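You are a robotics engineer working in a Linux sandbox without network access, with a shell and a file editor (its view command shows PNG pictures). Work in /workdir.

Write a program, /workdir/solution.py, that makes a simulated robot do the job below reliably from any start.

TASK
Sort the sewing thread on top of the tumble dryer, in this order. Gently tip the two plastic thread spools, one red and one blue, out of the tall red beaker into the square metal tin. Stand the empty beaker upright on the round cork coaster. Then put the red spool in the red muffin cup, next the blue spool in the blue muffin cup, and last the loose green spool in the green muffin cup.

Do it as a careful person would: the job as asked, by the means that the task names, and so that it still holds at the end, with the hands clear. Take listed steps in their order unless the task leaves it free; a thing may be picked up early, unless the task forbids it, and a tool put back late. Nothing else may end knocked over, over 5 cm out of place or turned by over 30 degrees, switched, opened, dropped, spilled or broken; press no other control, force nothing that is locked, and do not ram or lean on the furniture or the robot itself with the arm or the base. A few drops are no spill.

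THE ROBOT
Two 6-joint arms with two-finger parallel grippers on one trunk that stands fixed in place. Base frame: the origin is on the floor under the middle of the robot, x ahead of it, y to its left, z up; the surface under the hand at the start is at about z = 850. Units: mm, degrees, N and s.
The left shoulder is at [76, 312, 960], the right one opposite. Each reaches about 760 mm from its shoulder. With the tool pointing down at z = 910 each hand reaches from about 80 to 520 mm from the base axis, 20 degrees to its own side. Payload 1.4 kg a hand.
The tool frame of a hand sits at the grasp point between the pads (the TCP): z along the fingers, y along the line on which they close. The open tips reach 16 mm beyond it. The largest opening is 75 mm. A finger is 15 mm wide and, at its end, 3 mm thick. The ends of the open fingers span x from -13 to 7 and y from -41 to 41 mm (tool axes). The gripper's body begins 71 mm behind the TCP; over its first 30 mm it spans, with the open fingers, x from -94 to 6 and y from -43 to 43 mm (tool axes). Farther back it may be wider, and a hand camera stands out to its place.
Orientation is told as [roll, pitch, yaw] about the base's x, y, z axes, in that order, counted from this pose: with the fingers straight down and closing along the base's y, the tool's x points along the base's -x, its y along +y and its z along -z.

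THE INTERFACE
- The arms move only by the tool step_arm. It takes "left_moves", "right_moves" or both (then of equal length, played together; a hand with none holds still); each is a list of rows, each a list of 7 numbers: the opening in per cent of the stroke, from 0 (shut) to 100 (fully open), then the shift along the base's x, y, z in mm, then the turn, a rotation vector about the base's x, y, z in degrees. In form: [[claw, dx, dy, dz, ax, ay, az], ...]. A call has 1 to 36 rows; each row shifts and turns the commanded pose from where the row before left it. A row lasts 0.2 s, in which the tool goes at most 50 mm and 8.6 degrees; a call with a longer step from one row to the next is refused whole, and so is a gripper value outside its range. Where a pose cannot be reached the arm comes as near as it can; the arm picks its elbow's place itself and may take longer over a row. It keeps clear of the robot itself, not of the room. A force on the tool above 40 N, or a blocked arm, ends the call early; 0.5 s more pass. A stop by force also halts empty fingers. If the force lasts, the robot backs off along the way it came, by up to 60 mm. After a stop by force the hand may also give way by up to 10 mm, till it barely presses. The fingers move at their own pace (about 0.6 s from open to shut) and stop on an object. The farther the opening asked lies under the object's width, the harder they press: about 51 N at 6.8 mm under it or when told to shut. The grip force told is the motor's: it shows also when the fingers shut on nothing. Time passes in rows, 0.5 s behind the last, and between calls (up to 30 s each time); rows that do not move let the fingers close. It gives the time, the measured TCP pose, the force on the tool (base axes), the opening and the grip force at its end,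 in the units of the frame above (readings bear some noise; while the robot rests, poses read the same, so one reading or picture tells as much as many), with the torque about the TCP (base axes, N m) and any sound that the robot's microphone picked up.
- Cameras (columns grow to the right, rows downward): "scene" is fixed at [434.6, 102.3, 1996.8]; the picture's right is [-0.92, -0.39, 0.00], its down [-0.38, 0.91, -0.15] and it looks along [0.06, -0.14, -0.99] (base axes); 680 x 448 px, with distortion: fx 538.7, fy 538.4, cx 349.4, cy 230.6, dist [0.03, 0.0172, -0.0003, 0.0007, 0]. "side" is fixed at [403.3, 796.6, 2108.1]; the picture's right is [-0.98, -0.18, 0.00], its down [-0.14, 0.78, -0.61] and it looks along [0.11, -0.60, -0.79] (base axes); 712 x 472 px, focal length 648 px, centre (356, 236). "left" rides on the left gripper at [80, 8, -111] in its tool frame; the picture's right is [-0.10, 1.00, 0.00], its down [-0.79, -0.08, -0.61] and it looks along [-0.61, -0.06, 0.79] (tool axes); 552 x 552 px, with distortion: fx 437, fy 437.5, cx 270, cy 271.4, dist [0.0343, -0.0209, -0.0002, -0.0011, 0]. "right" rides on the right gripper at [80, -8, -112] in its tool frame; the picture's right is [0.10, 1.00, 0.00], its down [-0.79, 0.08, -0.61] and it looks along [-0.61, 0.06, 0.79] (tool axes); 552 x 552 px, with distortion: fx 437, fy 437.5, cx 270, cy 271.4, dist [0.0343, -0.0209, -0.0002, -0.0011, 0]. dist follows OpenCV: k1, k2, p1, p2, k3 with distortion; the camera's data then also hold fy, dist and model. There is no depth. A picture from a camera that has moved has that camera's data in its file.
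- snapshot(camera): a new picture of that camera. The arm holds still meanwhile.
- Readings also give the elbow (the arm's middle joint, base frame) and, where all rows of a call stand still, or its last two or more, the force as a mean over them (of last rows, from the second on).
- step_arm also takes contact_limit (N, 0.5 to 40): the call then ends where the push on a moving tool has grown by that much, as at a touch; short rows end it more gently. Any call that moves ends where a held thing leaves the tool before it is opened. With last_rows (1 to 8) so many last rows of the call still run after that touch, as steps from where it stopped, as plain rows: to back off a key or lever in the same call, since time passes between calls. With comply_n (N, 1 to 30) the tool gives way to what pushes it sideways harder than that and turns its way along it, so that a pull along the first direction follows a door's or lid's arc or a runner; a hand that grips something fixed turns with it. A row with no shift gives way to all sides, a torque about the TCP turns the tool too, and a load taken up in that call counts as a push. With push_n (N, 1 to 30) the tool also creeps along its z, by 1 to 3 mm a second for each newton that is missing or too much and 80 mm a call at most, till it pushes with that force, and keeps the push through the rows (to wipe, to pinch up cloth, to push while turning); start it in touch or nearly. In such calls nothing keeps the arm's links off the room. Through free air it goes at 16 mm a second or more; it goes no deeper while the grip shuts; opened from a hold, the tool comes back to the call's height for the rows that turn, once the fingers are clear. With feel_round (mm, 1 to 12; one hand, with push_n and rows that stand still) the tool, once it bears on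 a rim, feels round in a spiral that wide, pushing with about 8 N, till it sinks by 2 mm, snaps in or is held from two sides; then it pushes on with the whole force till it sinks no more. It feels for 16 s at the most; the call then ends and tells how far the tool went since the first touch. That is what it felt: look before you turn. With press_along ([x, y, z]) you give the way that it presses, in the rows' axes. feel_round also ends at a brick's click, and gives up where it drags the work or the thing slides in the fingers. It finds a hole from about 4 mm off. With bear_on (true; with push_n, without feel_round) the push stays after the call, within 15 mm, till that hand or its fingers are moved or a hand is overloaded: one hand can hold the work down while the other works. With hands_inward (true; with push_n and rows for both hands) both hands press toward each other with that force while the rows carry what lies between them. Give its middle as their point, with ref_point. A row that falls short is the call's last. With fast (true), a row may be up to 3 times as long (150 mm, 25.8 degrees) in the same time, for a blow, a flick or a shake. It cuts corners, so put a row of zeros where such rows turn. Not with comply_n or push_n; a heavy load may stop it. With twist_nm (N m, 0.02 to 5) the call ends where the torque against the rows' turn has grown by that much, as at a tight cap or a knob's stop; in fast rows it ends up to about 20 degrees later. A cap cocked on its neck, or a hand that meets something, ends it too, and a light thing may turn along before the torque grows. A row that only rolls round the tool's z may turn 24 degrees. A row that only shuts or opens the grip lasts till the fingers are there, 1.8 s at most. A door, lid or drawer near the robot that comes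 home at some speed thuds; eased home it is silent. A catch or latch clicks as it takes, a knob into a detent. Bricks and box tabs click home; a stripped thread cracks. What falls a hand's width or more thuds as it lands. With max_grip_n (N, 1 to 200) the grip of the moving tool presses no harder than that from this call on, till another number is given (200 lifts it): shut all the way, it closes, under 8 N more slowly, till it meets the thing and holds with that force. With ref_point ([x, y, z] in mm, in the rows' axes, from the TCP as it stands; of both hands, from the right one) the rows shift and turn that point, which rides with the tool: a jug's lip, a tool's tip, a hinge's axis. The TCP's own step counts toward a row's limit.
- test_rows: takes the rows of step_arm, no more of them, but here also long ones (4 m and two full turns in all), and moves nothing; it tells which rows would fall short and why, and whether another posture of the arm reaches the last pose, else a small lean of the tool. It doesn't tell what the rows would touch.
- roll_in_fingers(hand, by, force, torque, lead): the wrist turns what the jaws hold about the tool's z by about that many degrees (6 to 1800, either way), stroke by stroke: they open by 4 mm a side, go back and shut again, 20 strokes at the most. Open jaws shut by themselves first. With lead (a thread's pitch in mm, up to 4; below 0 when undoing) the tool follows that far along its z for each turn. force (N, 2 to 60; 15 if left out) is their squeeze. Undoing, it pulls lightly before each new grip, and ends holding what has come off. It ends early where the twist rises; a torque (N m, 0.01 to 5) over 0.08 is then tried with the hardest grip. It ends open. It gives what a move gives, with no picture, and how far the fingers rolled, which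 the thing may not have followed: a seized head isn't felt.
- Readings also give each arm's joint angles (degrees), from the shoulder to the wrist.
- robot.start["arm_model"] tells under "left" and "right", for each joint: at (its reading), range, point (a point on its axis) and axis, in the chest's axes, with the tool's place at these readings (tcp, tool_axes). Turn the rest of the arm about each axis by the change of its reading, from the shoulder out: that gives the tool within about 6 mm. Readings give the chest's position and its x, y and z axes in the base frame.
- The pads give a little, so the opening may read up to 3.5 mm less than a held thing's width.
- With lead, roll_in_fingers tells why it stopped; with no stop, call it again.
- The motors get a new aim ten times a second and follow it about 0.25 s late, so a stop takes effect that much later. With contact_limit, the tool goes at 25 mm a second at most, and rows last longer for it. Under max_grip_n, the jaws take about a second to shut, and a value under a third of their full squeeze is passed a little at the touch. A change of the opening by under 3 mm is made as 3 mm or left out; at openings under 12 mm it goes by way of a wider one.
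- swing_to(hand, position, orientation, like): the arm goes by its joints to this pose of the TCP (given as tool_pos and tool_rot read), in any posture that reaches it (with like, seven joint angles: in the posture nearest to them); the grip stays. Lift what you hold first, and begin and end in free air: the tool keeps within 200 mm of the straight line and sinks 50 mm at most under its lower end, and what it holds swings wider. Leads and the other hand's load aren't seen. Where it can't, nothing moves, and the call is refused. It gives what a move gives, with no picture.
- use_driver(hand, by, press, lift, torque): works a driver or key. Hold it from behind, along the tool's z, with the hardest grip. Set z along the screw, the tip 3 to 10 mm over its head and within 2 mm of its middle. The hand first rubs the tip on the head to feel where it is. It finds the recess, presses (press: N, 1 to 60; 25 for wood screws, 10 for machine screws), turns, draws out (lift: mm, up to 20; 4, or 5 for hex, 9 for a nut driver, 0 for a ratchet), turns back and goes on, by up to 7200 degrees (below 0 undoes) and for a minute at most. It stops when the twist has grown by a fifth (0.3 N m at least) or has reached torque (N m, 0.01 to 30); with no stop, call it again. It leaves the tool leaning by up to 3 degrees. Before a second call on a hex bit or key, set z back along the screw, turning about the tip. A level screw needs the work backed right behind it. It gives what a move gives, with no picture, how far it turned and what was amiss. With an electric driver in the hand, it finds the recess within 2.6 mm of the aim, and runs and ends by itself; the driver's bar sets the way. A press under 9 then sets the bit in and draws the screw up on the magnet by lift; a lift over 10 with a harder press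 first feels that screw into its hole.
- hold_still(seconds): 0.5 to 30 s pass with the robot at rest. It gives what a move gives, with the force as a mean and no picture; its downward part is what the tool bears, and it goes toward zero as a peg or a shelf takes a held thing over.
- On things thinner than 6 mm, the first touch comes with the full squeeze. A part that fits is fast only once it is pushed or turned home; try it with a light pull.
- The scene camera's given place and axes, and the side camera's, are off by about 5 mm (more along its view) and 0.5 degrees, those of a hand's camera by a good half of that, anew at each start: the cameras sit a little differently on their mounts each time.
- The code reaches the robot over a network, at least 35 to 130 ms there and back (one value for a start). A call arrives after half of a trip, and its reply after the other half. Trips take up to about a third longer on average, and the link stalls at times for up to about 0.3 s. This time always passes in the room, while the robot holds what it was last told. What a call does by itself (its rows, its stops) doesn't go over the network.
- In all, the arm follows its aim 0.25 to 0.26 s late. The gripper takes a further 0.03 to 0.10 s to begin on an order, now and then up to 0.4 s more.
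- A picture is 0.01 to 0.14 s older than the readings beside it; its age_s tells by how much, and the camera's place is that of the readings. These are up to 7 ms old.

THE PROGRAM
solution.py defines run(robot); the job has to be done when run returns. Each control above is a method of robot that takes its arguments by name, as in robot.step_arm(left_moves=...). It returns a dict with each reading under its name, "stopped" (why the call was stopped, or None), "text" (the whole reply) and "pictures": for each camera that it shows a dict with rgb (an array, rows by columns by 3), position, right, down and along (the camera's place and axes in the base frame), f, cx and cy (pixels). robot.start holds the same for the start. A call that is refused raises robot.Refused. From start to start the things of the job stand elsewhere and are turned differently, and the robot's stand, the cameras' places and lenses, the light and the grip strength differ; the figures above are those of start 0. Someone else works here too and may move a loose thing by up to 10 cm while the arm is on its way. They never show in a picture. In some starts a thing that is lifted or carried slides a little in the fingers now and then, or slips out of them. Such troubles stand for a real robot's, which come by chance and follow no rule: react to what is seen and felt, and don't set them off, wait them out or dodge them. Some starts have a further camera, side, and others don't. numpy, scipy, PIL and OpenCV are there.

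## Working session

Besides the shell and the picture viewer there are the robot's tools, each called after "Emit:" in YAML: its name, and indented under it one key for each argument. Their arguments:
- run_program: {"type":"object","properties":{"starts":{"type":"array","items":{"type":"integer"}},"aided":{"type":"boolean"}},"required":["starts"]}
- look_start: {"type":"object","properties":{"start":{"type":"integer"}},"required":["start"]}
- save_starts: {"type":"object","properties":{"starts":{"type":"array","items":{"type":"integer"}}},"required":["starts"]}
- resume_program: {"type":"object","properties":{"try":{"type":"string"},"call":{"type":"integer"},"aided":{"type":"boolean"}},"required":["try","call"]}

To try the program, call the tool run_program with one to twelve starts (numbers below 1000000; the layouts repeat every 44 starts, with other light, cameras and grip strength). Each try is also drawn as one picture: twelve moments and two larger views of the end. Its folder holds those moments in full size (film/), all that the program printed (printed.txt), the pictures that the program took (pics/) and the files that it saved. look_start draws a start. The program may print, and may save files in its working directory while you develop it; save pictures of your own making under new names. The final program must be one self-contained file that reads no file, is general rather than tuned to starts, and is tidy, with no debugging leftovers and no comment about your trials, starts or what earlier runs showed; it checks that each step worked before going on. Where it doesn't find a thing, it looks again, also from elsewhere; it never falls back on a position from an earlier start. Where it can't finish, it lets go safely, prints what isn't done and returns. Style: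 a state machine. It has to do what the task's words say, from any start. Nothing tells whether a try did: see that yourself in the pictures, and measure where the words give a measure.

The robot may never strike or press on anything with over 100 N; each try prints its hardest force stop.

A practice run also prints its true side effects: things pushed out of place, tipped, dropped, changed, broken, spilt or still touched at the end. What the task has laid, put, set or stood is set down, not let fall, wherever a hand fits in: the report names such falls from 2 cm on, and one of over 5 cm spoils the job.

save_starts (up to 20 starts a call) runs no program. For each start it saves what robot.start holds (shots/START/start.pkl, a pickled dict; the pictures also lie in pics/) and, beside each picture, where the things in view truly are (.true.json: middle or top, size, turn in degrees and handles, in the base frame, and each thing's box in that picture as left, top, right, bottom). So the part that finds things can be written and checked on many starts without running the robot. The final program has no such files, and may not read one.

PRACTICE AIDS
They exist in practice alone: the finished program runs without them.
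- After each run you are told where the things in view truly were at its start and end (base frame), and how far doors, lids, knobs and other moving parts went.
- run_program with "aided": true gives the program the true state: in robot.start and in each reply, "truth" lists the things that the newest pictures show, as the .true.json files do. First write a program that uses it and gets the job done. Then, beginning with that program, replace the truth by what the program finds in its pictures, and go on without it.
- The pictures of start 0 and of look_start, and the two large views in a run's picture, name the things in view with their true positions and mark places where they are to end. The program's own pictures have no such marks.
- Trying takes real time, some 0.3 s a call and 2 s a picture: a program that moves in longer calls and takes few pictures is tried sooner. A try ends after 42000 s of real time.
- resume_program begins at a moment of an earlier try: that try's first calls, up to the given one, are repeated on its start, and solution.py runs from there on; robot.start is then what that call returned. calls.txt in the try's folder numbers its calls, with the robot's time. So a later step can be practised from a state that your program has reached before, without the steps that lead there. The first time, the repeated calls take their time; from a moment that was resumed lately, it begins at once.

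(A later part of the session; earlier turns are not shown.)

```bash
cd /workdir; cat runs/006_start1/dev.txt | cut -c1-220
```

```text
  #5 look scene: beaker red_cup blue_cup green_cup coaster tin green_spool+new  
  #6 look side: beaker red_cup blue_cup green_cup coaster tin green_spool  
  #7 look left: beaker red_cup coaster tin jump [ 0.5 -0.9  1.8  0.1 -0.4  1.5] 
  #8 look right: red_cup blue_cup green_cup tin green_spool+3 jump [-1.3  3.  -0.9  1.2  1.4  0.6] 
  #10 look left: beaker green_cup tin jump [-0.  -0.8 -1.   0.1  0.1  0.4] 
  #12 settle 1 [-0.9 -1.  -3. ] -> [ 0.8  0.5 -0.7  0.1  0.1 -0.3]
  #13 look left: beaker tin jump [-0.6 -2.9 -0.6  0.1  0.1 -0.3] 
  #13 move [623.8 211.1 910. ] pitch 26 q [ 14.  34.  99. -14. 112.  10.] room 16.3 merit 1.8
  #17 settle 4 [-0.3 -2.3  1.5] -> [ 1.3 -0.1  0.8 -0.1 -0.2 -0. ]
  #21 settle 3 [-0.3  0.9 -0.7] -> [-0.4 -0.  -0.9 -0.   0.  -0.2]
  #23 settle 1 [-2.5  0.1 -2.3] -> [ 0.6 -0.8  0.5  0.   0.1 -0. ]
  #24 close gap 67.6 force 22.1
  #26 look left: tin jump [ 0.1  0.5 -0.4  0.  -0.   0. ] hold [-1.8 -1.   7.   0.8  0.1  0.8]
  #29 look scene: red_cup blue_cup green_cup coaster tin green_spool  
tilt 95.5 lip [537.9  51.9 892.5] [] [([527.0, 111.0, 939.0], 95)]
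  #31 look scene: red_cup blue_cup green_cup coaster tin green_spool  
tilt 100.1 lip [536.5  56.3 883.3] [] [([529.0, 111.0, 935.0], 100)]
  #33 look scene: red_cup blue_cup green_cup coaster tin green_spool  
tilt 104.1 lip [535.   58.1 876. ] [] [([532.0, 109.0, 932.0], 104)]
  #35 look scene: red_cup blue_cup green_cup coaster tin green_spool  
tilt 108.7 lip [540.   60.8 868.6] [] [([535.0, 107.0, 928.0], 108)]
  #37 look scene: red_cup blue_cup green_cup coaster tin green_spool  
tilt 111.6 lip [542.   60.  866.7] [([550.0, -16.0, 868.0], 90), ([523.0, -40.0, 868.0], 90)] [([541.0, 103.0, 929.0], 111)]
  #39 look scene: red_cup blue_cup green_cup coaster tin green_spool  
tilt 116.5 lip [542.2  62.5 866.8] [([550.0, -16.0, 868.0], 90), ([523.0, -40.0, 868.0], 90)] [([546.0, 99.0, 933.0], 116)]
  #41 look scene: red_cup blue_cup green_cup coaster tin green_spool  
tilt 120.0 lip [549.   60.1 866.2] [([550.0, -16.0, 868.0], 90), ([523.0, -40.0, 868.0], 90)] [([551.0, 94.0, 934.0], 120)]
  #43 look scene: red_cup blue_cup green_cup coaster tin green_spool  
tilt 124.2 lip [550.2  62.  864.4] [([550.0, -16.0, 868.0], 90), ([523.0, -40.0, 868.0], 90)] [([558.0, 88.0, 935.0], 124)]
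  #45 look scene: red_cup blue_cup green_cup coaster tin green_spool  
tilt 128.0 lip [555.1  60.  861.9] [([550.0, -15.0, 868.0], 90), ([523.0, -39.0, 868.0], 90)] [([564.0, 81.0, 934.0], 128)]
  #47 look scene: red_cup blue_cup green_cup coaster tin green_spool  
tilt 132.6 lip [559.6  59.6 857.1] [([523.0, -39.0, 868.0], 90)] [([571.0, 73.0, 931.0], 132)]
flow [-5.8 -8.1] tin [542.3  42.9  -0.4]
  #49 look scene: red_cup blue_cup green_cup coaster tin green_spool  
tilt 132.6 lip [559.6  59.7 857.1] [([523.0, -39.0, 868.0], 90)] [([571.0, 73.0, 931.0], 132)]
  #51 look scene: blue_cup green_cup coaster tin green_spool  
tilt 132.7 lip [562.7  58.5 909.1] [([523.0, -39.0, 868.0], 90)] [([569.0, 74.0, 983.0], 133)]
  #52 look right: red_cup blue_cup green_cup coaster tin green_spool jump [ 0.4  0.5 -0.2 -0.1 -0.  -0.1] 
  #54 look scene: red_cup blue_cup green_cup coaster tin green_spool  
tilt 40.0 lip [535.5  24.5 989.6] [([550.0, -15.0, 868.0], 90), ([523.0, -39.0, 868.0], 90)] [([510.0, 94.0, 967.0], 40)]
  #57 settle 2 [-1.   0.1  6.9] -> [-0.6  1.1  0.3  0.3  0.4 -0.2]
  #58 look left: jump [-0.1  0.5  0.4 -0.  -0.1  0. ] hold [ 0.5  0.6 -3.6  0.3  0.5  0.5]
  #58 move [436.2 235.1 916.3] pitch 25 q [ 27.   6. 133.  -2. 143.  39.] room 10.7 merit 11.3
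  #59 settle 1 [-3.3 -0.   1.8] -> [ 0.  -0.5  0.2  0.   0.1 -0.2]
  #62 settle 2 [ 0.8 -0.7  1.2] -> [-0.8  0.3  0.   0.  -0.2  0. ]
  #63 settle 0 [ 0.  -0.2  0.2] -> [ 0.  -0.2  0.2  0.   0.1  0.2]
  #67 look left: beaker tin jump [-0.2  1.6 -0.3 -0.3 -0.3  0. ] 
calls 68 robot time 97.3 real 456 cpu 5
```

View /workdir/runs/006_start1/film.png

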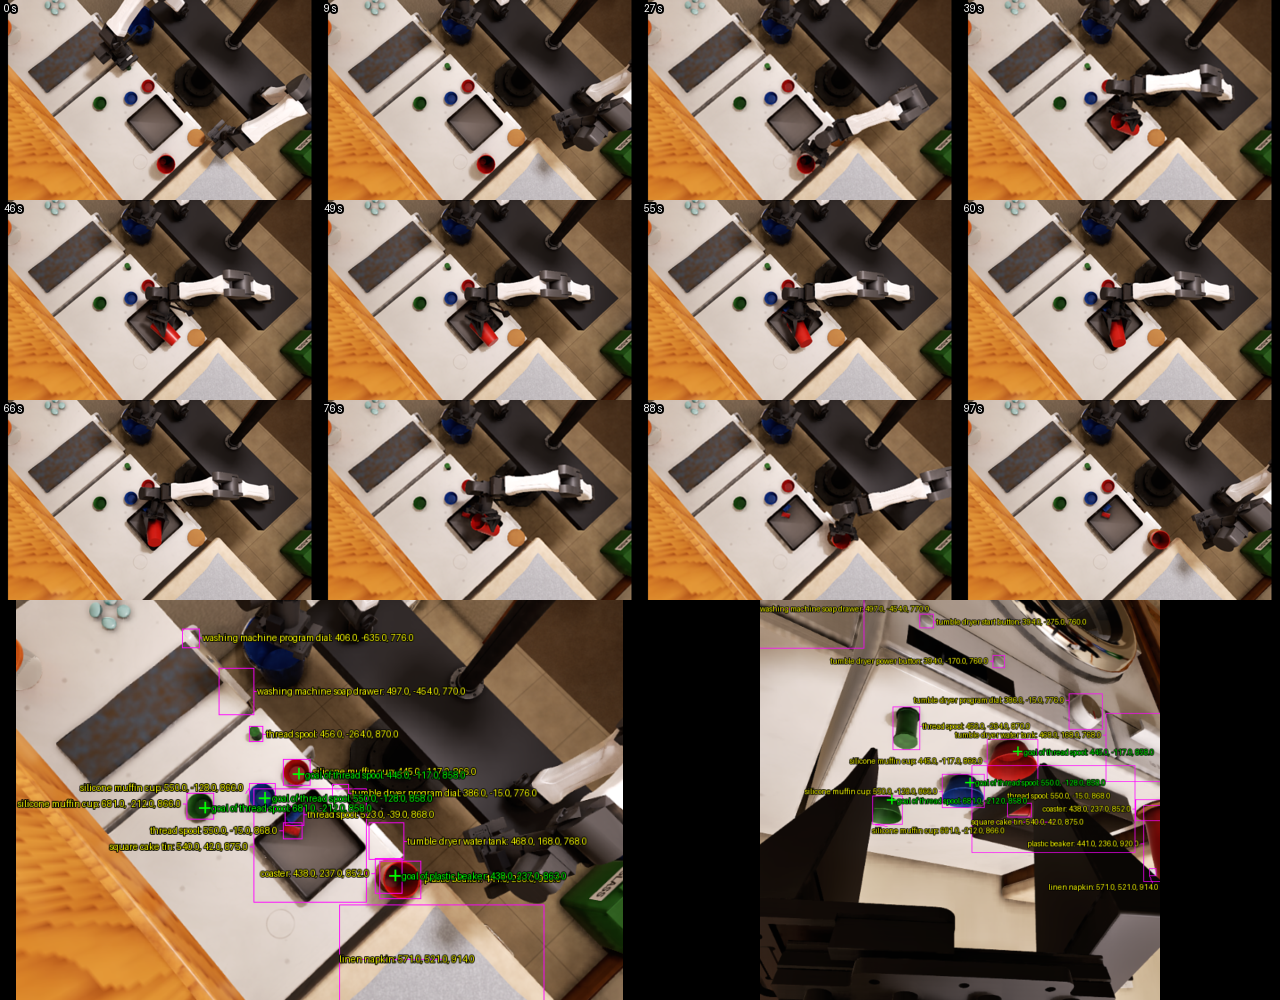

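```bash
cd /workdir && ls -la . src dev runs && wc -l src/*.py dev/*.py && cat src/p1*.py src/p2*.py
```

```text
.:
total 108
drwxr-xr-x  9 agent agent  4096 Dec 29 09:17 .
drwxr-xr-x 22 root  root   4096 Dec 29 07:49 ..
drwxr-xr-x  2 agent agent  4096 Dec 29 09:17 __pycache__
drwxr-xr-x  2 agent agent  4096 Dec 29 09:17 dev
drwxr-xr-x  2 agent agent  4096 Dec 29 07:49 pics
drwxr-xr-x  7 agent agent  4096 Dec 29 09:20 runs
drwxr-xr-x 45 agent agent  4096 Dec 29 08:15 shots
-rw-r--r--  1 agent agent 71382 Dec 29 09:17 solution.py
drwxr-xr-x  2 agent agent  4096 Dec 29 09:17 src
drwxr-xr-x  3 agent agent  4096 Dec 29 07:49 start0

dev:
total 299956
drwxr-xr-x 2 agent agent      4096 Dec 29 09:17 .
drwxr-xr-x 9 agent agent      4096 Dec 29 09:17 ..
-rwxr-xr-x 1 agent agent       267 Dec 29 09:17 build.sh
-rw-r--r-- 1 agent agent      2332 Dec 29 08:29 c.py
-rw-r--r-- 1 agent agent      3623 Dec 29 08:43 cal.py
-rw-r--r-- 1 agent agent 132633941 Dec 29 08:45 cal2.pkl
-rw-r--r-- 1 agent agent      5804 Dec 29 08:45 cal2.py
-rw-r--r-- 1 agent agent 132797568 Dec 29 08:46 cal3.pkl
-rw-r--r-- 1 agent agent      1432 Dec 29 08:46 cal3.py
-rw-r--r-- 1 agent agent      1897 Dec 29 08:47 cal4.py
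-rw-r--r-- 1 agent agent      1752 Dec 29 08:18 common.py
-rw-r--r-- 1 agent agent      2645 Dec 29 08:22 ex1.py
-rw-r--r-- 1 agent agent      2875 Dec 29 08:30 ex2.py
-rw-r--r-- 1 agent agent      1095 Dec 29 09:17 ex3.py
-rw-r--r-- 1 agent agent       798 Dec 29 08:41 f.py
-rw-r--r-- 1 agent agent      1066 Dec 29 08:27 g.py
-rw-r--r-- 1 agent agent      3832 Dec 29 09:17 hooks.py
-rw-r--r-- 1 agent agent      1257 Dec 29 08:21 k.py
-rw-r--r-- 1 agent agent       448 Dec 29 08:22 k2.py
-rw-r--r-- 1 agent agent      1522 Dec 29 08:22 kin.py
-rw-r--r-- 1 agent agent      1328 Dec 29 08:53 lay.py
-rw-r--r-- 1 agent agent      2136 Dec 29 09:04 lib.py
-rw-r--r-- 1 agent agent   4081818 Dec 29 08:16 m_scene_0.png
-rw-r--r-- 1 agent agent   4052270 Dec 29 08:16 m_scene_1.png
-rw-r--r-- 1 agent agent   4243638 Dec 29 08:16 m_scene_2.png
-rw-r--r-- 1 agent agent   4150731 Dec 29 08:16 m_scene_3.png
-rw-r--r-- 1 agent agent   3228556 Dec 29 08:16 m_scene_4.png
-rw-r--r-- 1 agent agent   4197864 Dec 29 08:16 m_side_0.png
-rw-r--r-- 1 agent agent   4200455 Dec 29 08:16 m_side_1.png
-rw-r--r-- 1 agent agent   4111204 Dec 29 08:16 m_side_2.png
-rw-r--r-- 1 agent agent   4119634 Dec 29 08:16 m_side_3.png
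-rw-r--r-- 1 agent agent   3255224 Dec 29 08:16 m_side_4.png
-rw-r--r-- 1 agent agent       580 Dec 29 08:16 mont.py
-rw-r--r-- 1 agent agent       583 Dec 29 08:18 o.py
-rw-r--r-- 1 agent agent      1387 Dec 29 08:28 ov.py
-rw-r--r-- 1 agent agent       790 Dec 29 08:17 room.py
-rw-r--r-- 1 agent agent       998 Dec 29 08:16 summ.py
-rw-r--r-- 1 agent agent       428 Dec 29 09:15 t.py
-rw-r--r-- 1 agent agent       361 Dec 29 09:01 t1.py
-rw-r--r-- 1 agent agent      1275 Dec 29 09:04 t2.py
-rw-r--r-- 1 agent agent      1311 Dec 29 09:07 t3.py
-rw-r--r-- 1 agent agent      1612 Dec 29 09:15 t4.py
-rw-r--r-- 1 agent agent      1269 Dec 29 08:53 tr.py
-rw-r--r-- 1 agent agent       318 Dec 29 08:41 v.py
-rw-r--r-- 1 agent agent   1916513 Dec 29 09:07 z.png
-rw-r--r-- 1 agent agent       903 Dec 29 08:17 zoom.py

runs:
total 28
drwxr-xr-x 7 agent agent 4096 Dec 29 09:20 .
drwxr-xr-x 9 agent agent 4096 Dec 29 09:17 ..
drwxr-xr-x 4 agent agent 4096 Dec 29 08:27 004_start3
drwxr-xr-x 4 agent agent 4096 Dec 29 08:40 005_start1
drwxr-xr-x 4 agent agent 4096 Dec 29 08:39 005_start20
drwxr-xr-x 4 agent agent 4096 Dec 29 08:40 005_start6
drwxr-xr-x 4 agent agent 4096 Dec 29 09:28 006_start1

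src:
total 84
drwxr-xr-x 2 agent agent  4096 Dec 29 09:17 .
drwxr-xr-x 9 agent agent  4096 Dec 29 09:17 ..
-rw-r--r-- 1 agent agent  6279 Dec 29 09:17 p1_geometry.py
-rw-r--r-- 1 agent agent  6474 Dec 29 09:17 p2_models.py
-rw-r--r-- 1 agent agent 10318 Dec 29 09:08 p3_vision.py
-rw-r--r-- 1 agent agent 16258 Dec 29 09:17 p4_scene.py
-rw-r--r-- 1 agent agent  5466 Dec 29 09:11 p5_arm.py
-rw-r--r-- 1 agent agent 15597 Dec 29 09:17 p6_planner.py
-rw-r--r-- 1 agent agent  6063 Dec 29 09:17 p7_job.py
   163 src/p1_geometry.py
   145 src/p2_models.py
   174 src/p3_vision.py
   298 src/p4_scene.py
   114 src/p5_arm.py
   244 src/p6_planner.py
   141 src/p7_job.py
    33 dev/c.py
    59 dev/cal.py
    84 dev/cal2.py
    23 dev/cal3.py
    27 dev/cal4.py
    26 dev/common.py
    35 dev/ex1.py
    45 dev/ex2.py
    20 dev/ex3.py
    14 dev/f.py
    22 dev/g.py
    70 dev/hooks.py
    20 dev/k.py
    13 dev/k2.py
    30 dev/kin.py
    16 dev/lay.py
    38 dev/lib.py
    11 dev/mont.py
    11 dev/o.py
    24 dev/ov.py
    13 dev/room.py
    16 dev/summ.py
     6 dev/t.py
     7 dev/t1.py
    22 dev/t2.py
    20 dev/t3.py
    27 dev/t4.py
    24 dev/tr.py
     5 dev/v.py
    17 dev/zoom.py
  2057 total
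from collections import namedtuple
from itertools import islice

import cv2
import numpy as np
from scipy.spatial.transform import Rotation

# ----------------------------------------------------------------------------------------------
# Geometry. Units are mm and degrees; a pose is a 4 x 4 matrix, and poses may come in stacks.
# ----------------------------------------------------------------------------------------------

UP = np.array([0.0, 0.0, 1.0])


def turn(axis, degrees):
    """Pose that turns about the x, y or z axis (0, 1 or 2)."""
    angle = np.radians(np.asarray(degrees, float))
    i, j = (axis + 1) % 3, (axis + 2) % 3
    pose = np.tile(np.eye(4), angle.shape + (1, 1))
    pose[..., i, i] = pose[..., j, j] = np.cos(angle)
    pose[..., j, i] = np.sin(angle)
    pose[..., i, j] = -np.sin(angle)
    return pose


def shift(*offset):
    """Pose that shifts by x, y, z or by a vector."""
    offset = np.stack(np.broadcast_arrays(*offset), -1) if len(offset) == 3 else np.asarray(offset[0])
    pose = np.tile(np.eye(4), offset.shape[:-1] + (1, 1))
    pose[..., :3, 3] = offset
    return pose


def nudge(twist):
    """Pose from a shift and a rotation vector."""
    pose = shift(twist[..., :3])
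    pose[..., :3, :3] = Rotation.from_rotvec(twist[..., 3:], degrees=True).as_matrix()
    return pose


def inverse(pose):
    return np.linalg.inv(pose)


def origin(pose):
    return pose[..., :3, 3]


def moved(pose, points):
    """Points (n x 3) carried by a pose or by each of a stack of poses."""
    return points @ np.swapaxes(pose[..., :3, :3], -1, -2) + pose[..., None, :3, 3]


def step_between(start, end):
    """Shift and rotation vector, in base axes, that lead from one pose to another."""
    rotation = Rotation.from_matrix(end[:3, :3] @ start[:3, :3].T)
    return np.r_[origin(end) - origin(start), rotation.as_rotvec(degrees=True)]


def norm(vectors):
    return np.linalg.norm(vectors, axis=-1)


def unit(vectors):
    return vectors / (norm(vectors)[..., None] + 1e-9)


def ramp(values, low, high):
    return np.clip((values - low) / (high - low), 0.0, 1.0)


def tilt(pose):
    """Angle between a pose's z axis and the vertical."""
    return np.degrees(np.arccos(np.clip(pose[..., 2, 2], -1, 1)))


def aim(heading, pitch, roll=0.0):
    """Tool turned to a heading, pitched down from level and rolled; camera beneath at no roll."""
    return turn(2, heading) @ turn(1, 90.0 + np.asarray(pitch)) @ turn(2, roll)


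def grid(*axes):
    """All combinations of the values, as one flat array for each axis."""
    return [a.ravel() for a in np.meshgrid(*axes, indexing="ij")]


def ring(radius, height, count=20):
    angle = np.arange(count) * 2 * np.pi / count
    return np.c_[radius * np.cos(angle), radius * np.sin(angle), np.full(count, float(height))]


def along(corners, spacing):
    """Points along a polyline, at most the spacing apart."""
    corners = np.asarray(corners, float)
    pieces = [np.linspace(a, b, int(norm(b - a) / spacing) + 1, endpoint=False)
              for a, b in zip(corners, corners[1:])]
    return np.vstack(pieces + [corners[-1:]])


# ----------------------------------------------------------------------------------------------
# Arm kinematics
# ----------------------------------------------------------------------------------------------

SIDE = {"left": 1.0, "right": -1.0}
UPPER_ARM, FOREARM, FOREARM_BEND, WRIST_LINK = 264.0, 252.24, 13.76, 74.0
WRIST_TO_TCP = shift(44.0, 0.0, 166.3)
JOINT_LOW = np.array([-140.0, -80.0, 15.0, -86.0, 5.0, -116.5])
JOINT_HIGH = np.array([140.0, 112.0, 170.0, 86.5, 175.0, 116.5])


def arm_foot(hand):
    return np.array([60.0, 300.0 * SIDE[hand], 960.0])


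def arm_frames(hand, joints):
    """Poses of the shoulder, elbow, forearm's end, wrist and TCP."""
    side, q = SIDE[hand], np.moveaxis(np.asarray(joints, float), -1, 0)
    shoulder = shift(arm_foot(hand)) @ turn(2, -side * q[0]) @ shift(20.0, 0.0, 0.0) @ turn(1, q[1])
    elbow = shoulder @ shift(0.0, 0.0, UPPER_ARM) @ turn(1, q[2] - FOREARM_BEND)
    forearm = elbow @ shift(0.0, 0.0, FOREARM) @ turn(1, q[3] + FOREARM_BEND)
    wrist = forearm @ shift(0.0, 0.0, WRIST_LINK) @ turn(0, side * (90.0 - q[4]))
    return shoulder, elbow, forearm, wrist, wrist @ turn(2, -side * q[5]) @ WRIST_TO_TCP


def tool_pose(hand, joints):
    return arm_frames(hand, joints)[-1]


def solve_joints(hand, pose):
    """Joint angles for tool poses, and the reach to spare (negative where out of reach)."""
    side = SIDE[hand]
    wrist = origin(pose @ inverse(WRIST_TO_TCP)) - arm_foot(hand)
    heading = np.degrees(np.arctan2(wrist[..., 1], wrist[..., 0]))
    in_plane = turn(2, -heading) @ pose
    pitch = np.degrees(np.arctan2(in_plane[..., 0, 2], in_plane[..., 2, 2])) % 360
    yaw = -np.degrees(np.arcsin(np.clip(in_plane[..., 1, 2], -1, 1)))
    rolled = turn(0, -yaw) @ turn(1, -pitch) @ in_plane
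    roll = np.degrees(np.arctan2(rolled[..., 1, 0], rolled[..., 0, 0]))
    out = norm(wrist[..., :2]) - 20.0 - WRIST_LINK * np.sin(np.radians(pitch))
    up = wrist[..., 2] - WRIST_LINK * np.cos(np.radians(pitch))
    span = np.hypot(out, up)
    bend = np.arccos(np.clip((span**2 - UPPER_ARM**2 - FOREARM**2) / (2 * UPPER_ARM * FOREARM), -1, 1))
    lean = np.arctan2(out, up) - np.arctan2(FOREARM * np.sin(bend), UPPER_ARM + FOREARM * np.cos(bend))
    second, third = np.degrees(lean), np.degrees(bend) + FOREARM_BEND
    joints = [-side * heading, second, third, pitch - second - third, 90.0 - side * yaw, -side * roll]
    return np.stack(joints, -1), UPPER_ARM + FOREARM - span


def read_pose(reply, hand):
    pose = shift(np.asarray(reply[hand + "_tool_pos"], float))
    pose[:3, :3] = Rotation.from_euler("xyz", reply[hand + "_tool_rot"], degrees=True).as_matrix() * [-1, 1, -1]
    return pose


def read_joints(reply, hand):
    """The six joint angles, refined within their rounding by the finer reading of the tool."""
    rounded = np.delete(np.asarray(reply[hand + "_joint angles"], float), 2)
    return np.clip(solve_joints(hand, read_pose(reply, hand))[0], rounded - 0.06, rounded + 0.06)


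def bearing(hand, spot):
    """Heading from an arm's foot to a spot."""
    return np.degrees(np.arctan2(spot[1] - arm_foot(hand)[1], spot[0] - arm_foot(hand)[0]))


# ----------------------------------------------------------------------------------------------
# Shapes of the things and of the hand
# ----------------------------------------------------------------------------------------------

TOP = 850.0
BEAKER_HEIGHT, BEAKER_FOOT, BEAKER_MOUTH = 130.0, 30.0, 39.8
CUP_HEIGHT, CUP_FOOT, CUP_MOUTH, CUP_FLOOR = 30.5, 22.2, 33.0, 3.0
SPOOL_HALF, SPOOL_FLANGE, SPOOL_WAIST = 20.0, 13.9, 11.9
COASTER_HEIGHT, COASTER_RADIUS = 5.0, 44.7
TIN_HEIGHT, TIN_HALF, TIN_CORNER, TIN_WALL = 50.0, 100.0, 12.0, 1.0
STROKE = 75.0


def cone(low, high, low_radius, high_radius, rings=2, count=32):
    return np.vstack([ring(radius, height, count) for radius, height in
                      np.linspace([low_radius, low], [high_radius, high], rings)])


def tin_rim(height):
    corner = ring(TIN_CORNER, height, 16)[:5] + [TIN_HALF - TIN_CORNER, TIN_HALF - TIN_CORNER, 0.0]
    corners = moved(turn(2, [0, 90, 180, 270]), corner).reshape(-1, 3)
    return along(np.vstack([corners, corners[:1]]), 20.0)[:-1]


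# Each shape is a union of convex parts. A spool's origin is its middle, the others' their foot.
PARTS = {
    "beaker": [cone(0.0, BEAKER_HEIGHT, BEAKER_FOOT, BEAKER_MOUTH, rings=6)],
    "cup": [cone(0.0, CUP_HEIGHT, CUP_FOOT, CUP_MOUTH)],
    "coaster": [cone(0.0, COASTER_HEIGHT, COASTER_RADIUS, COASTER_RADIUS)],
    "tin": [np.vstack([tin_rim(0.0), tin_rim(TIN_HEIGHT)])],
    "spool": [cone(-SPOOL_HALF, 2.8 - SPOOL_HALF, SPOOL_FLANGE, SPOOL_FLANGE),
              cone(SPOOL_HALF - 2.8, SPOOL_HALF, SPOOL_FLANGE, SPOOL_FLANGE),
              cone(2.0 - SPOOL_HALF, SPOOL_HALF - 2.0, SPOOL_WAIST, SPOOL_WAIST)],
}
# A few corners of each shape, for quick work on many poses.
SKETCH = {
    "beaker": cone(0.0, BEAKER_HEIGHT, BEAKER_FOOT, BEAKER_MOUTH, count=16),
    "cup": cone(0.0, CUP_HEIGHT, CUP_FOOT, CUP_MOUTH, count=16),
    "coaster": cone(0.0, COASTER_HEIGHT, COASTER_RADIUS, COASTER_RADIUS, count=16),
    "tin": np.array(grid([-TIN_HALF, TIN_HALF], [-TIN_HALF, TIN_HALF], [0.0, TIN_HEIGHT])).T,
    "spool": cone(-SPOOL_HALF, SPOOL_HALF, SPOOL_FLANGE, SPOOL_FLANGE, count=12),
}
SKIN = {
    "beaker": cone(0.0, BEAKER_HEIGHT, BEAKER_FOOT, BEAKER_MOUTH, rings=12, count=16),
    "spool": cone(-SPOOL_HALF, SPOOL_HALF, SPOOL_FLANGE, SPOOL_FLANGE, rings=5, count=12),
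    "tin": np.vstack([tin_rim(3.0), tin_rim(28.0), tin_rim(TIN_HEIGHT)]),
}


def outside(sideways, upwards):
    """Signed distance to a solid from the distances to its side and to its end."""
    return (np.hypot(np.maximum(sideways, 0), np.maximum(upwards, 0))
            + np.minimum(np.maximum(sideways, upwards), 0))


def beyond_tin_wall(points):
    """Level distance from the tin's wall, negative inside; the points are in the tin's frame."""
    straight = TIN_HALF - TIN_CORNER
    return outside(np.abs(points[..., 0]) - straight, np.abs(points[..., 1]) - straight) - TIN_CORNER


def distance_to(kind, points):
    """Signed distance to a shape of points given in its frame."""
    radius, z = np.hypot(points[..., 0], points[..., 1]), points[..., 2]
    if kind == "tin":
        wall = np.abs(beyond_tin_wall(points) + TIN_WALL / 2) - TIN_WALL / 2
        return outside(wall, z - TIN_HEIGHT)
    if kind == "cup":
        wall = np.abs(radius + 0.7 - np.interp(z, [0, CUP_HEIGHT], [CUP_FOOT, CUP_MOUTH])) - 0.7
        return np.minimum(outside(wall, z - CUP_HEIGHT), outside(radius - CUP_FOOT, z - CUP_FLOOR))
    if kind == "beaker":
        wall = radius - np.interp(z, [0, BEAKER_HEIGHT], [BEAKER_FOOT, BEAKER_MOUTH])
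        return outside(wall, np.abs(z - BEAKER_HEIGHT / 2) - BEAKER_HEIGHT / 2)
    if kind == "coaster":
        return outside(radius - COASTER_RADIUS, z - COASTER_HEIGHT)
    return outside(radius - SPOOL_FLANGE, np.abs(z) - SPOOL_HALF)


# A finger's edges in the tool frame, y counted outwards from its pad.
FINGER_EDGES = [
    [(7, 0, -70), (7, 0, 16), (-7, 0, 16), (-45, 3, -20), (-100, 3, -60)],
    [(7, 32, -70), (7, 21.5, -45), (7, 7.5, -11.5), (7, 3, 16), (-7, 3, 16), (-45, 7, -20), (-100, 18, -66)],
]
FINGER = np.vstack([along(edge, 4.5) for edge in FINGER_EDGES])
PALM = np.array(grid(np.linspace(-94, 6, 9), np.linspace(-43, 43, 7), [-71.0])).T
# Balls (x, y, z, radius) that cover the gripper's body, the camera and the camera's stick.
BODY_BALLS = np.array([(-44, 0, -105, 31), (-44, 0, -140, 31), (-44, 0, -175, 42), (87, 0, -118, 18),
                       (87, 9, -118, 16), (87, -9, -118, 16), (55, 0, -118, 9), (35, 0, -118, 9),
                       (15, 0, -118, 9), (-5, 0, -118, 9)], float)


def fingers(gap):
    return [(FINGER + [0.0, gap / 2, 0.0]) * [1.0, side, 1.0] for side in (1.0, -1.0)]


def hand_solids(gap):
    return fingers(gap) + [PALM * [1.0, 1.5, 1.0] + [4.0, 0.0, 0.0]]


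def hand_balls(gap):
    points = np.vstack(fingers(gap) + [PALM])
    return np.vstack([np.c_[points, np.zeros(len(points))], BODY_BALLS])


def held_balls(kind, hold, radius=0.0):
    """Balls on the skin of a held thing; a negative radius lets it touch others."""
    points = moved(hold, SKIN[kind])
    return np.c_[points, np.full(len(points), radius)]


def finger_outline():
    """Points on the edges of the open fingers that the hand's camera sees, and their directions."""
    corners = np.array([(7, 58.77, -45), (7, 44.75, -11.52), (7, 40.08, 15.08), (7, 37.29, 15.08),
                        (-5.19, 37.29, 15.08), (-45, 40.37, -20)])
    points, directions = [], []
    for side in (1.0, -1.0):
        mirrored = corners * [1.0, side, 1.0]
        for start, end, count in zip(mirrored, mirrored[1:], (8, 6, 1, 4, 8)):
            points.append(np.linspace(start, end, count + 2)[1:-1])
            directions.append(np.tile(side * unit(end - start), (count, 1)))
    return np.vstack(points), np.vstack(directions)


class Thing:
    """A loose thing; its place (x, y, yaw) is kept in the belief under its name."""

    def __init__(self, name, kind, colour):
        self.name, self.kind, self.colour = name, kind, colour
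        self.rest = shift(0.0, 0.0, TOP)
        self.located, self.sought = False, True

    def pose_at(self, place):
        return shift(place[..., 0], place[..., 1], 0.0) @ turn(2, place[..., 2]) @ self.rest

    @property
    def lying(self):
        return tilt(self.rest) > 45


def spool_rest(lying, floor):
    if lying:
        return shift(0.0, 0.0, floor + SPOOL_FLANGE) @ turn(1, 90.0)
    return shift(0.0, 0.0, floor + SPOOL_HALF)
```

```bash
cd /workdir && cat src/p3*.py
```

```text
# ----------------------------------------------------------------------------------------------
# Vision: colour evidence, silhouette search and outline tracing
# ----------------------------------------------------------------------------------------------

Trace = namedtuple("Trace", "points pixels normals weight support share pose")


def sample(image, pixels):
    """Image values at an array of pixel positions; zero beyond the border."""
    rows = pixels.reshape(len(pixels), -1, 2).astype(np.float32)
    values = [cv2.remap(image, rows[i:i + 30000], None, cv2.INTER_LINEAR) for i in range(0, len(rows), 30000)]
    return np.concatenate(values).reshape(pixels.shape[:-1] + image.shape[2:])


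def in_front(points):
    return (points[..., 2] > 15) & (norm(points[..., :2]) < 1.5 * points[..., 2])


def robust_fit(residuals, mean, information, rounds=5):
    """Gauss-Newton fit with a Gaussian prior; residuals maps a stack of states to whitened errors."""
    state, probes = mean.copy(), np.vstack([np.zeros(len(mean)), 0.01 * np.eye(len(mean))])
    for _ in range(rounds):
        values = residuals(state + probes)
        error, slope = values[0], (values[1:] - values[0]).T / 0.01
        weighted = slope.T / np.sqrt(1.0 + (error / 0.7) ** 2)
        total = weighted @ slope + information
        state = state - np.linalg.solve(total, weighted @ error + information @ (state - mean))
    misfit = (residuals(state[None]) ** 2).sum() + (state - mean) @ information @ (state - mean)
    return state, np.linalg.inv(total), misfit


class Picture:
    """A camera picture with, for each colour, evidence from -1 (not it) over 0 (unknown) to 1."""

    def __init__(self, shot):
        self.rgb = np.asarray(shot["rgb"], np.float32)
        self.focal = np.array([shot["f"], shot.get("fy", shot["f"])], float)
        self.centre = np.array([shot["cx"], shot["cy"]], float)
        self.distortion = np.asarray(shot.get("dist", np.zeros(5)), float)
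        self.told_pose = shift(np.asarray(shot["position"], float))
        axes = np.array([shot["right"], shot["down"], shot["along"]], float).T
        self.told_pose[:3, :3] = Rotation.from_matrix(axes).as_matrix()
        red, green, blue = np.moveaxis(cv2.GaussianBlur(self.rgb, (0, 0), 0.8), -1, 0)
        total = red + green + blue
        warm, leafy = (red - green) / (total + 15), (green - blue) / (total + 15)
        colours = {
            "red": ramp(warm - 2 * np.maximum(leafy, 0), 0.08, 0.24),
            "blue": ramp(-leafy - np.maximum(warm, 0), 0.06, 0.18),
            "green": ramp(np.minimum(-warm, leafy), 0.04, 0.14),
            "cork": ramp(np.minimum(warm, leafy), 0.085, 0.125) * ramp(total, 50, 100),
        }
        self.evidence = {name: it - (1 - it) * ramp(total, 20, 60) for name, it in colours.items()}
        dark = np.clip(np.log2(0.5 * np.percentile(total, 88) / (total + 1)), -1, 1.5).astype(np.float32)
        self.evidence["dark"] = dark * (np.maximum.reduce(list(colours.values())) < 0.6)

    def pixels(self, points):
        """Pixel positions of points given in the camera's frame."""
        depth = np.maximum(points[..., 2], 1.0)
        x, y = points[..., 0] / depth, points[..., 1] / depth
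        k1, k2, p1, p2, k3 = self.distortion
        r2 = np.minimum(x * x + y * y, 1.5)
        radial = 1 + r2 * (k1 + r2 * (k2 + r2 * k3))
        bent = [x * radial + 2 * p1 * x * y + p2 * (r2 + 2 * x * x), y * radial + 2 * p2 * x * y + p1 * (r2 + 2 * y * y)]
        return np.stack(bent, -1) * self.focal + self.centre

    def cover(self, solids, margin):
        """Mask of what convex solids (points in the camera's frame) cover, widened by some pixels."""
        mask = np.zeros(self.rgb.shape[:2], np.uint8)
        for points in solids:
            points = points[points[:, 2] > 12]
            if len(points) >= 3:
                cv2.fillConvexPoly(mask, cv2.convexHull(self.pixels(points).round().astype(np.int32)), 1)
        return cv2.dilate(mask, np.ones((2 * margin + 1,) * 2, np.uint8)) > 0

    def match(self, evidence, kind, poses):
        """How well the silhouette of a shape fits at each pose in the camera's frame; 1 at best."""
        corners = moved(poses, SKETCH[kind]).astype(np.float32)
        pixels = self.pixels(corners).astype(np.float32)
        farthest = (pixels @ ring(1.0, 0.0, 8 if kind == "tin" else 12)[:, :2].T.astype(np.float32)).argmax(1)
        hull = np.take_along_axis(pixels, farthest[..., None], 1)
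        ahead = np.roll(hull, -1, 1) - hull
        shares = (0.1, 0.3, 0.5, 0.7, 0.9) if kind == "tin" else (0.0, 0.5)
        middle = hull.mean(1, keepdims=True)
        spokes = np.concatenate([hull + ahead * share for share in shares], 1) - middle
        band = unit(spokes) * (1.5 + norm(spokes).mean(1) * (0.05 if kind == "tin" else 0.14))[:, None, None]
        core, inner, outer = (sample(evidence, middle + at) for at in (0.45 * spokes, spokes - band, spokes + band))
        if kind == "tin":
            length = np.tile(norm(ahead), len(shares)) + 1e-3
            each = ((inner - outer) / 2).clip(0, 0.8) * (inner * outer != 0) * ramp(inner, -0.2, 1.0) + inner.clip(-1, 0.15)
            score = (each * length).sum(1) / length.sum(1)
        else:
            score = (0.35 * (core + core.clip(None, 0)) + 0.45 * (inner + inner.clip(None, 0))
                     - 1.2 * outer.clip(0) - 0.2 * outer.clip(None, 0) * inner.clip(0)).mean(1)
        return np.where(in_front(corners).all(1), score, -1.0)

    def edges(self, evidence, pixels, normals, reach, dark):
        """Along each outward normal, the spot where the evidence ends, and whether there is one."""
        offsets = np.arange(-round(reach) - 5, round(reach) + 6.0)
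        values = sample(evidence, pixels[:, None] + normals[:, None] * offsets[:, None])
        windows = np.lib.stride_tricks.sliding_window_view(values, 4, 1)
        inner, outer, shown = windows[:, :-7].mean(-1), windows[:, 7:].mean(-1), (windows != 0).all(-1)
        contrast = np.minimum(inner, -outer)
        if dark:
            contrast = (inner - outer) / 2 * ramp(inner, -0.4, 0.8) * (outer < 0.7) * shown[:, :-7] * shown[:, 7:]
        offsets = offsets[5:-5]
        merit = np.minimum(contrast, 0.6) + 0.15 * (values[:, 4:-6] - values[:, 6:-4] - np.abs(offsets) / reach)
        best = merit.argmax(1)
        offset = offsets[best]
        for _ in range(2):
            across = offset[:, None] + np.arange(-3.5, 3.6, 0.5)
            light = sample(self.rgb, pixels[:, None] + normals[:, None] * across[..., None]) ** 2.2
            behind = light[:, -2:].mean(1, keepdims=True)
            step = light[:, :2].mean(1, keepdims=True) - behind
            share = ((light - behind) * step).sum(-1) / ((step * step).sum(-1) + 1e-6)
            offset = offset - 3.75 + 0.5 * share.clip(0, 1).sum(1)
        return pixels + normals * offset[:, None], contrast[np.arange(len(best)), best] > 0.3

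    def silhouette(self, kind, pose):
        """Points of a shape on its outline at a pose in the camera's frame, and the outward normals."""
        hulls = []
        for part in PARTS[kind]:
            part = part[in_front(moved(pose, part))]
            if len(part) < 4:
                return np.zeros((0, 3)), np.zeros((0, 2))
            pixels = self.pixels(moved(pose, part)).astype(np.float32)
            order = cv2.convexHull(pixels, returnPoints=False)[:, 0]
            hulls.append((part[order], pixels[order]))
        points, normals = [], []
        for corners, pixels in hulls:
            ahead = np.roll(pixels, -1, 0) - pixels
            ends = np.r_[0.0, np.cumsum(norm(ahead))]
            stops = np.arange(0.0, ends[-1] - 1e-3, np.clip(ends[-1] / 60, 3.0, 10.0))
            side = np.searchsorted(ends, stops, "right") - 1
            share = ((stops - ends[side]) / norm(ahead)[side])[:, None]
            free = np.array([all(cv2.pointPolygonTest(other, tuple(spot.tolist()), True) < -0.5
                                 for _, other in hulls if other is not pixels)
                             for spot in pixels[side] + ahead[side] * share], bool)
            points.append((corners[side] * (1 - share) + np.roll(corners, -1, 0)[side] * share)[free])
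            normals.append(unit(ahead[side, ::-1] * [1, -1])[free])
        return np.vstack(points), np.vstack(normals)

    def misses(self, poses, trace):
        """Pixels by which a traced outline is missed at each pose in the camera's frame."""
        return ((self.pixels(moved(poses, trace.points)) - trace.pixels) * trace.normals).sum(-1)

    def trace(self, evidence, outline, pose, freedom, reach, dark=False):
        """Fits an outline (a function of the pose) to the picture; None if too little of it shows."""
        twist = np.zeros(6)
        for stage in (reach, 0.6 * reach, 0.35 * reach, 0.2 * reach, 0.0):
            stage = max(stage, 2.5)
            points, normals = outline(pose @ nudge(twist))
            if len(points) < 10:
                return None
            expected = self.pixels(moved(pose @ nudge(twist), points))
            pixels, found = self.edges(evidence, expected, normals, stage, dark)
            if found.sum() < 8:
                return None
            trace = Trace(points[found], pixels[found], normals[found], 0.0, 0.0, 0.0, pose)
            information = np.diag(np.asarray(freedom, float) ** -2) * max(1.0, found.sum() / 15)
            twist = robust_fit(lambda twists: self.misses(pose @ nudge(twists), trace) * 3 / stage,
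                               np.zeros(6), information, rounds=6)[0]
        pose = pose @ nudge(twist)
        noise = np.hypot(0.8, 0.25 * self.focal[0] / np.median(moved(pose, points)[:, 2]))
        good = np.abs(self.misses(pose, trace)) < 1.2 * noise
        if good.sum() < 8:
            return None
        inner, outer = (sample(evidence, (expected + side * normals)[:, None])[:, 0] for side in (-3, 3))
        shown = (np.abs(inner) > 0.2) & (np.abs(outer) > 0.2) & ((inner < 0.5) | (outer < 0.5) | (not dark))
        weight = np.sqrt(min(1.0, 12 / good.sum())) / noise
        support = good.sum() / max(shown.sum(), good.sum(), 12)
        return Trace(trace.points[good], trace.pixels[good], trace.normals[good], weight, support,
                     good.sum() / len(points), pose)
```

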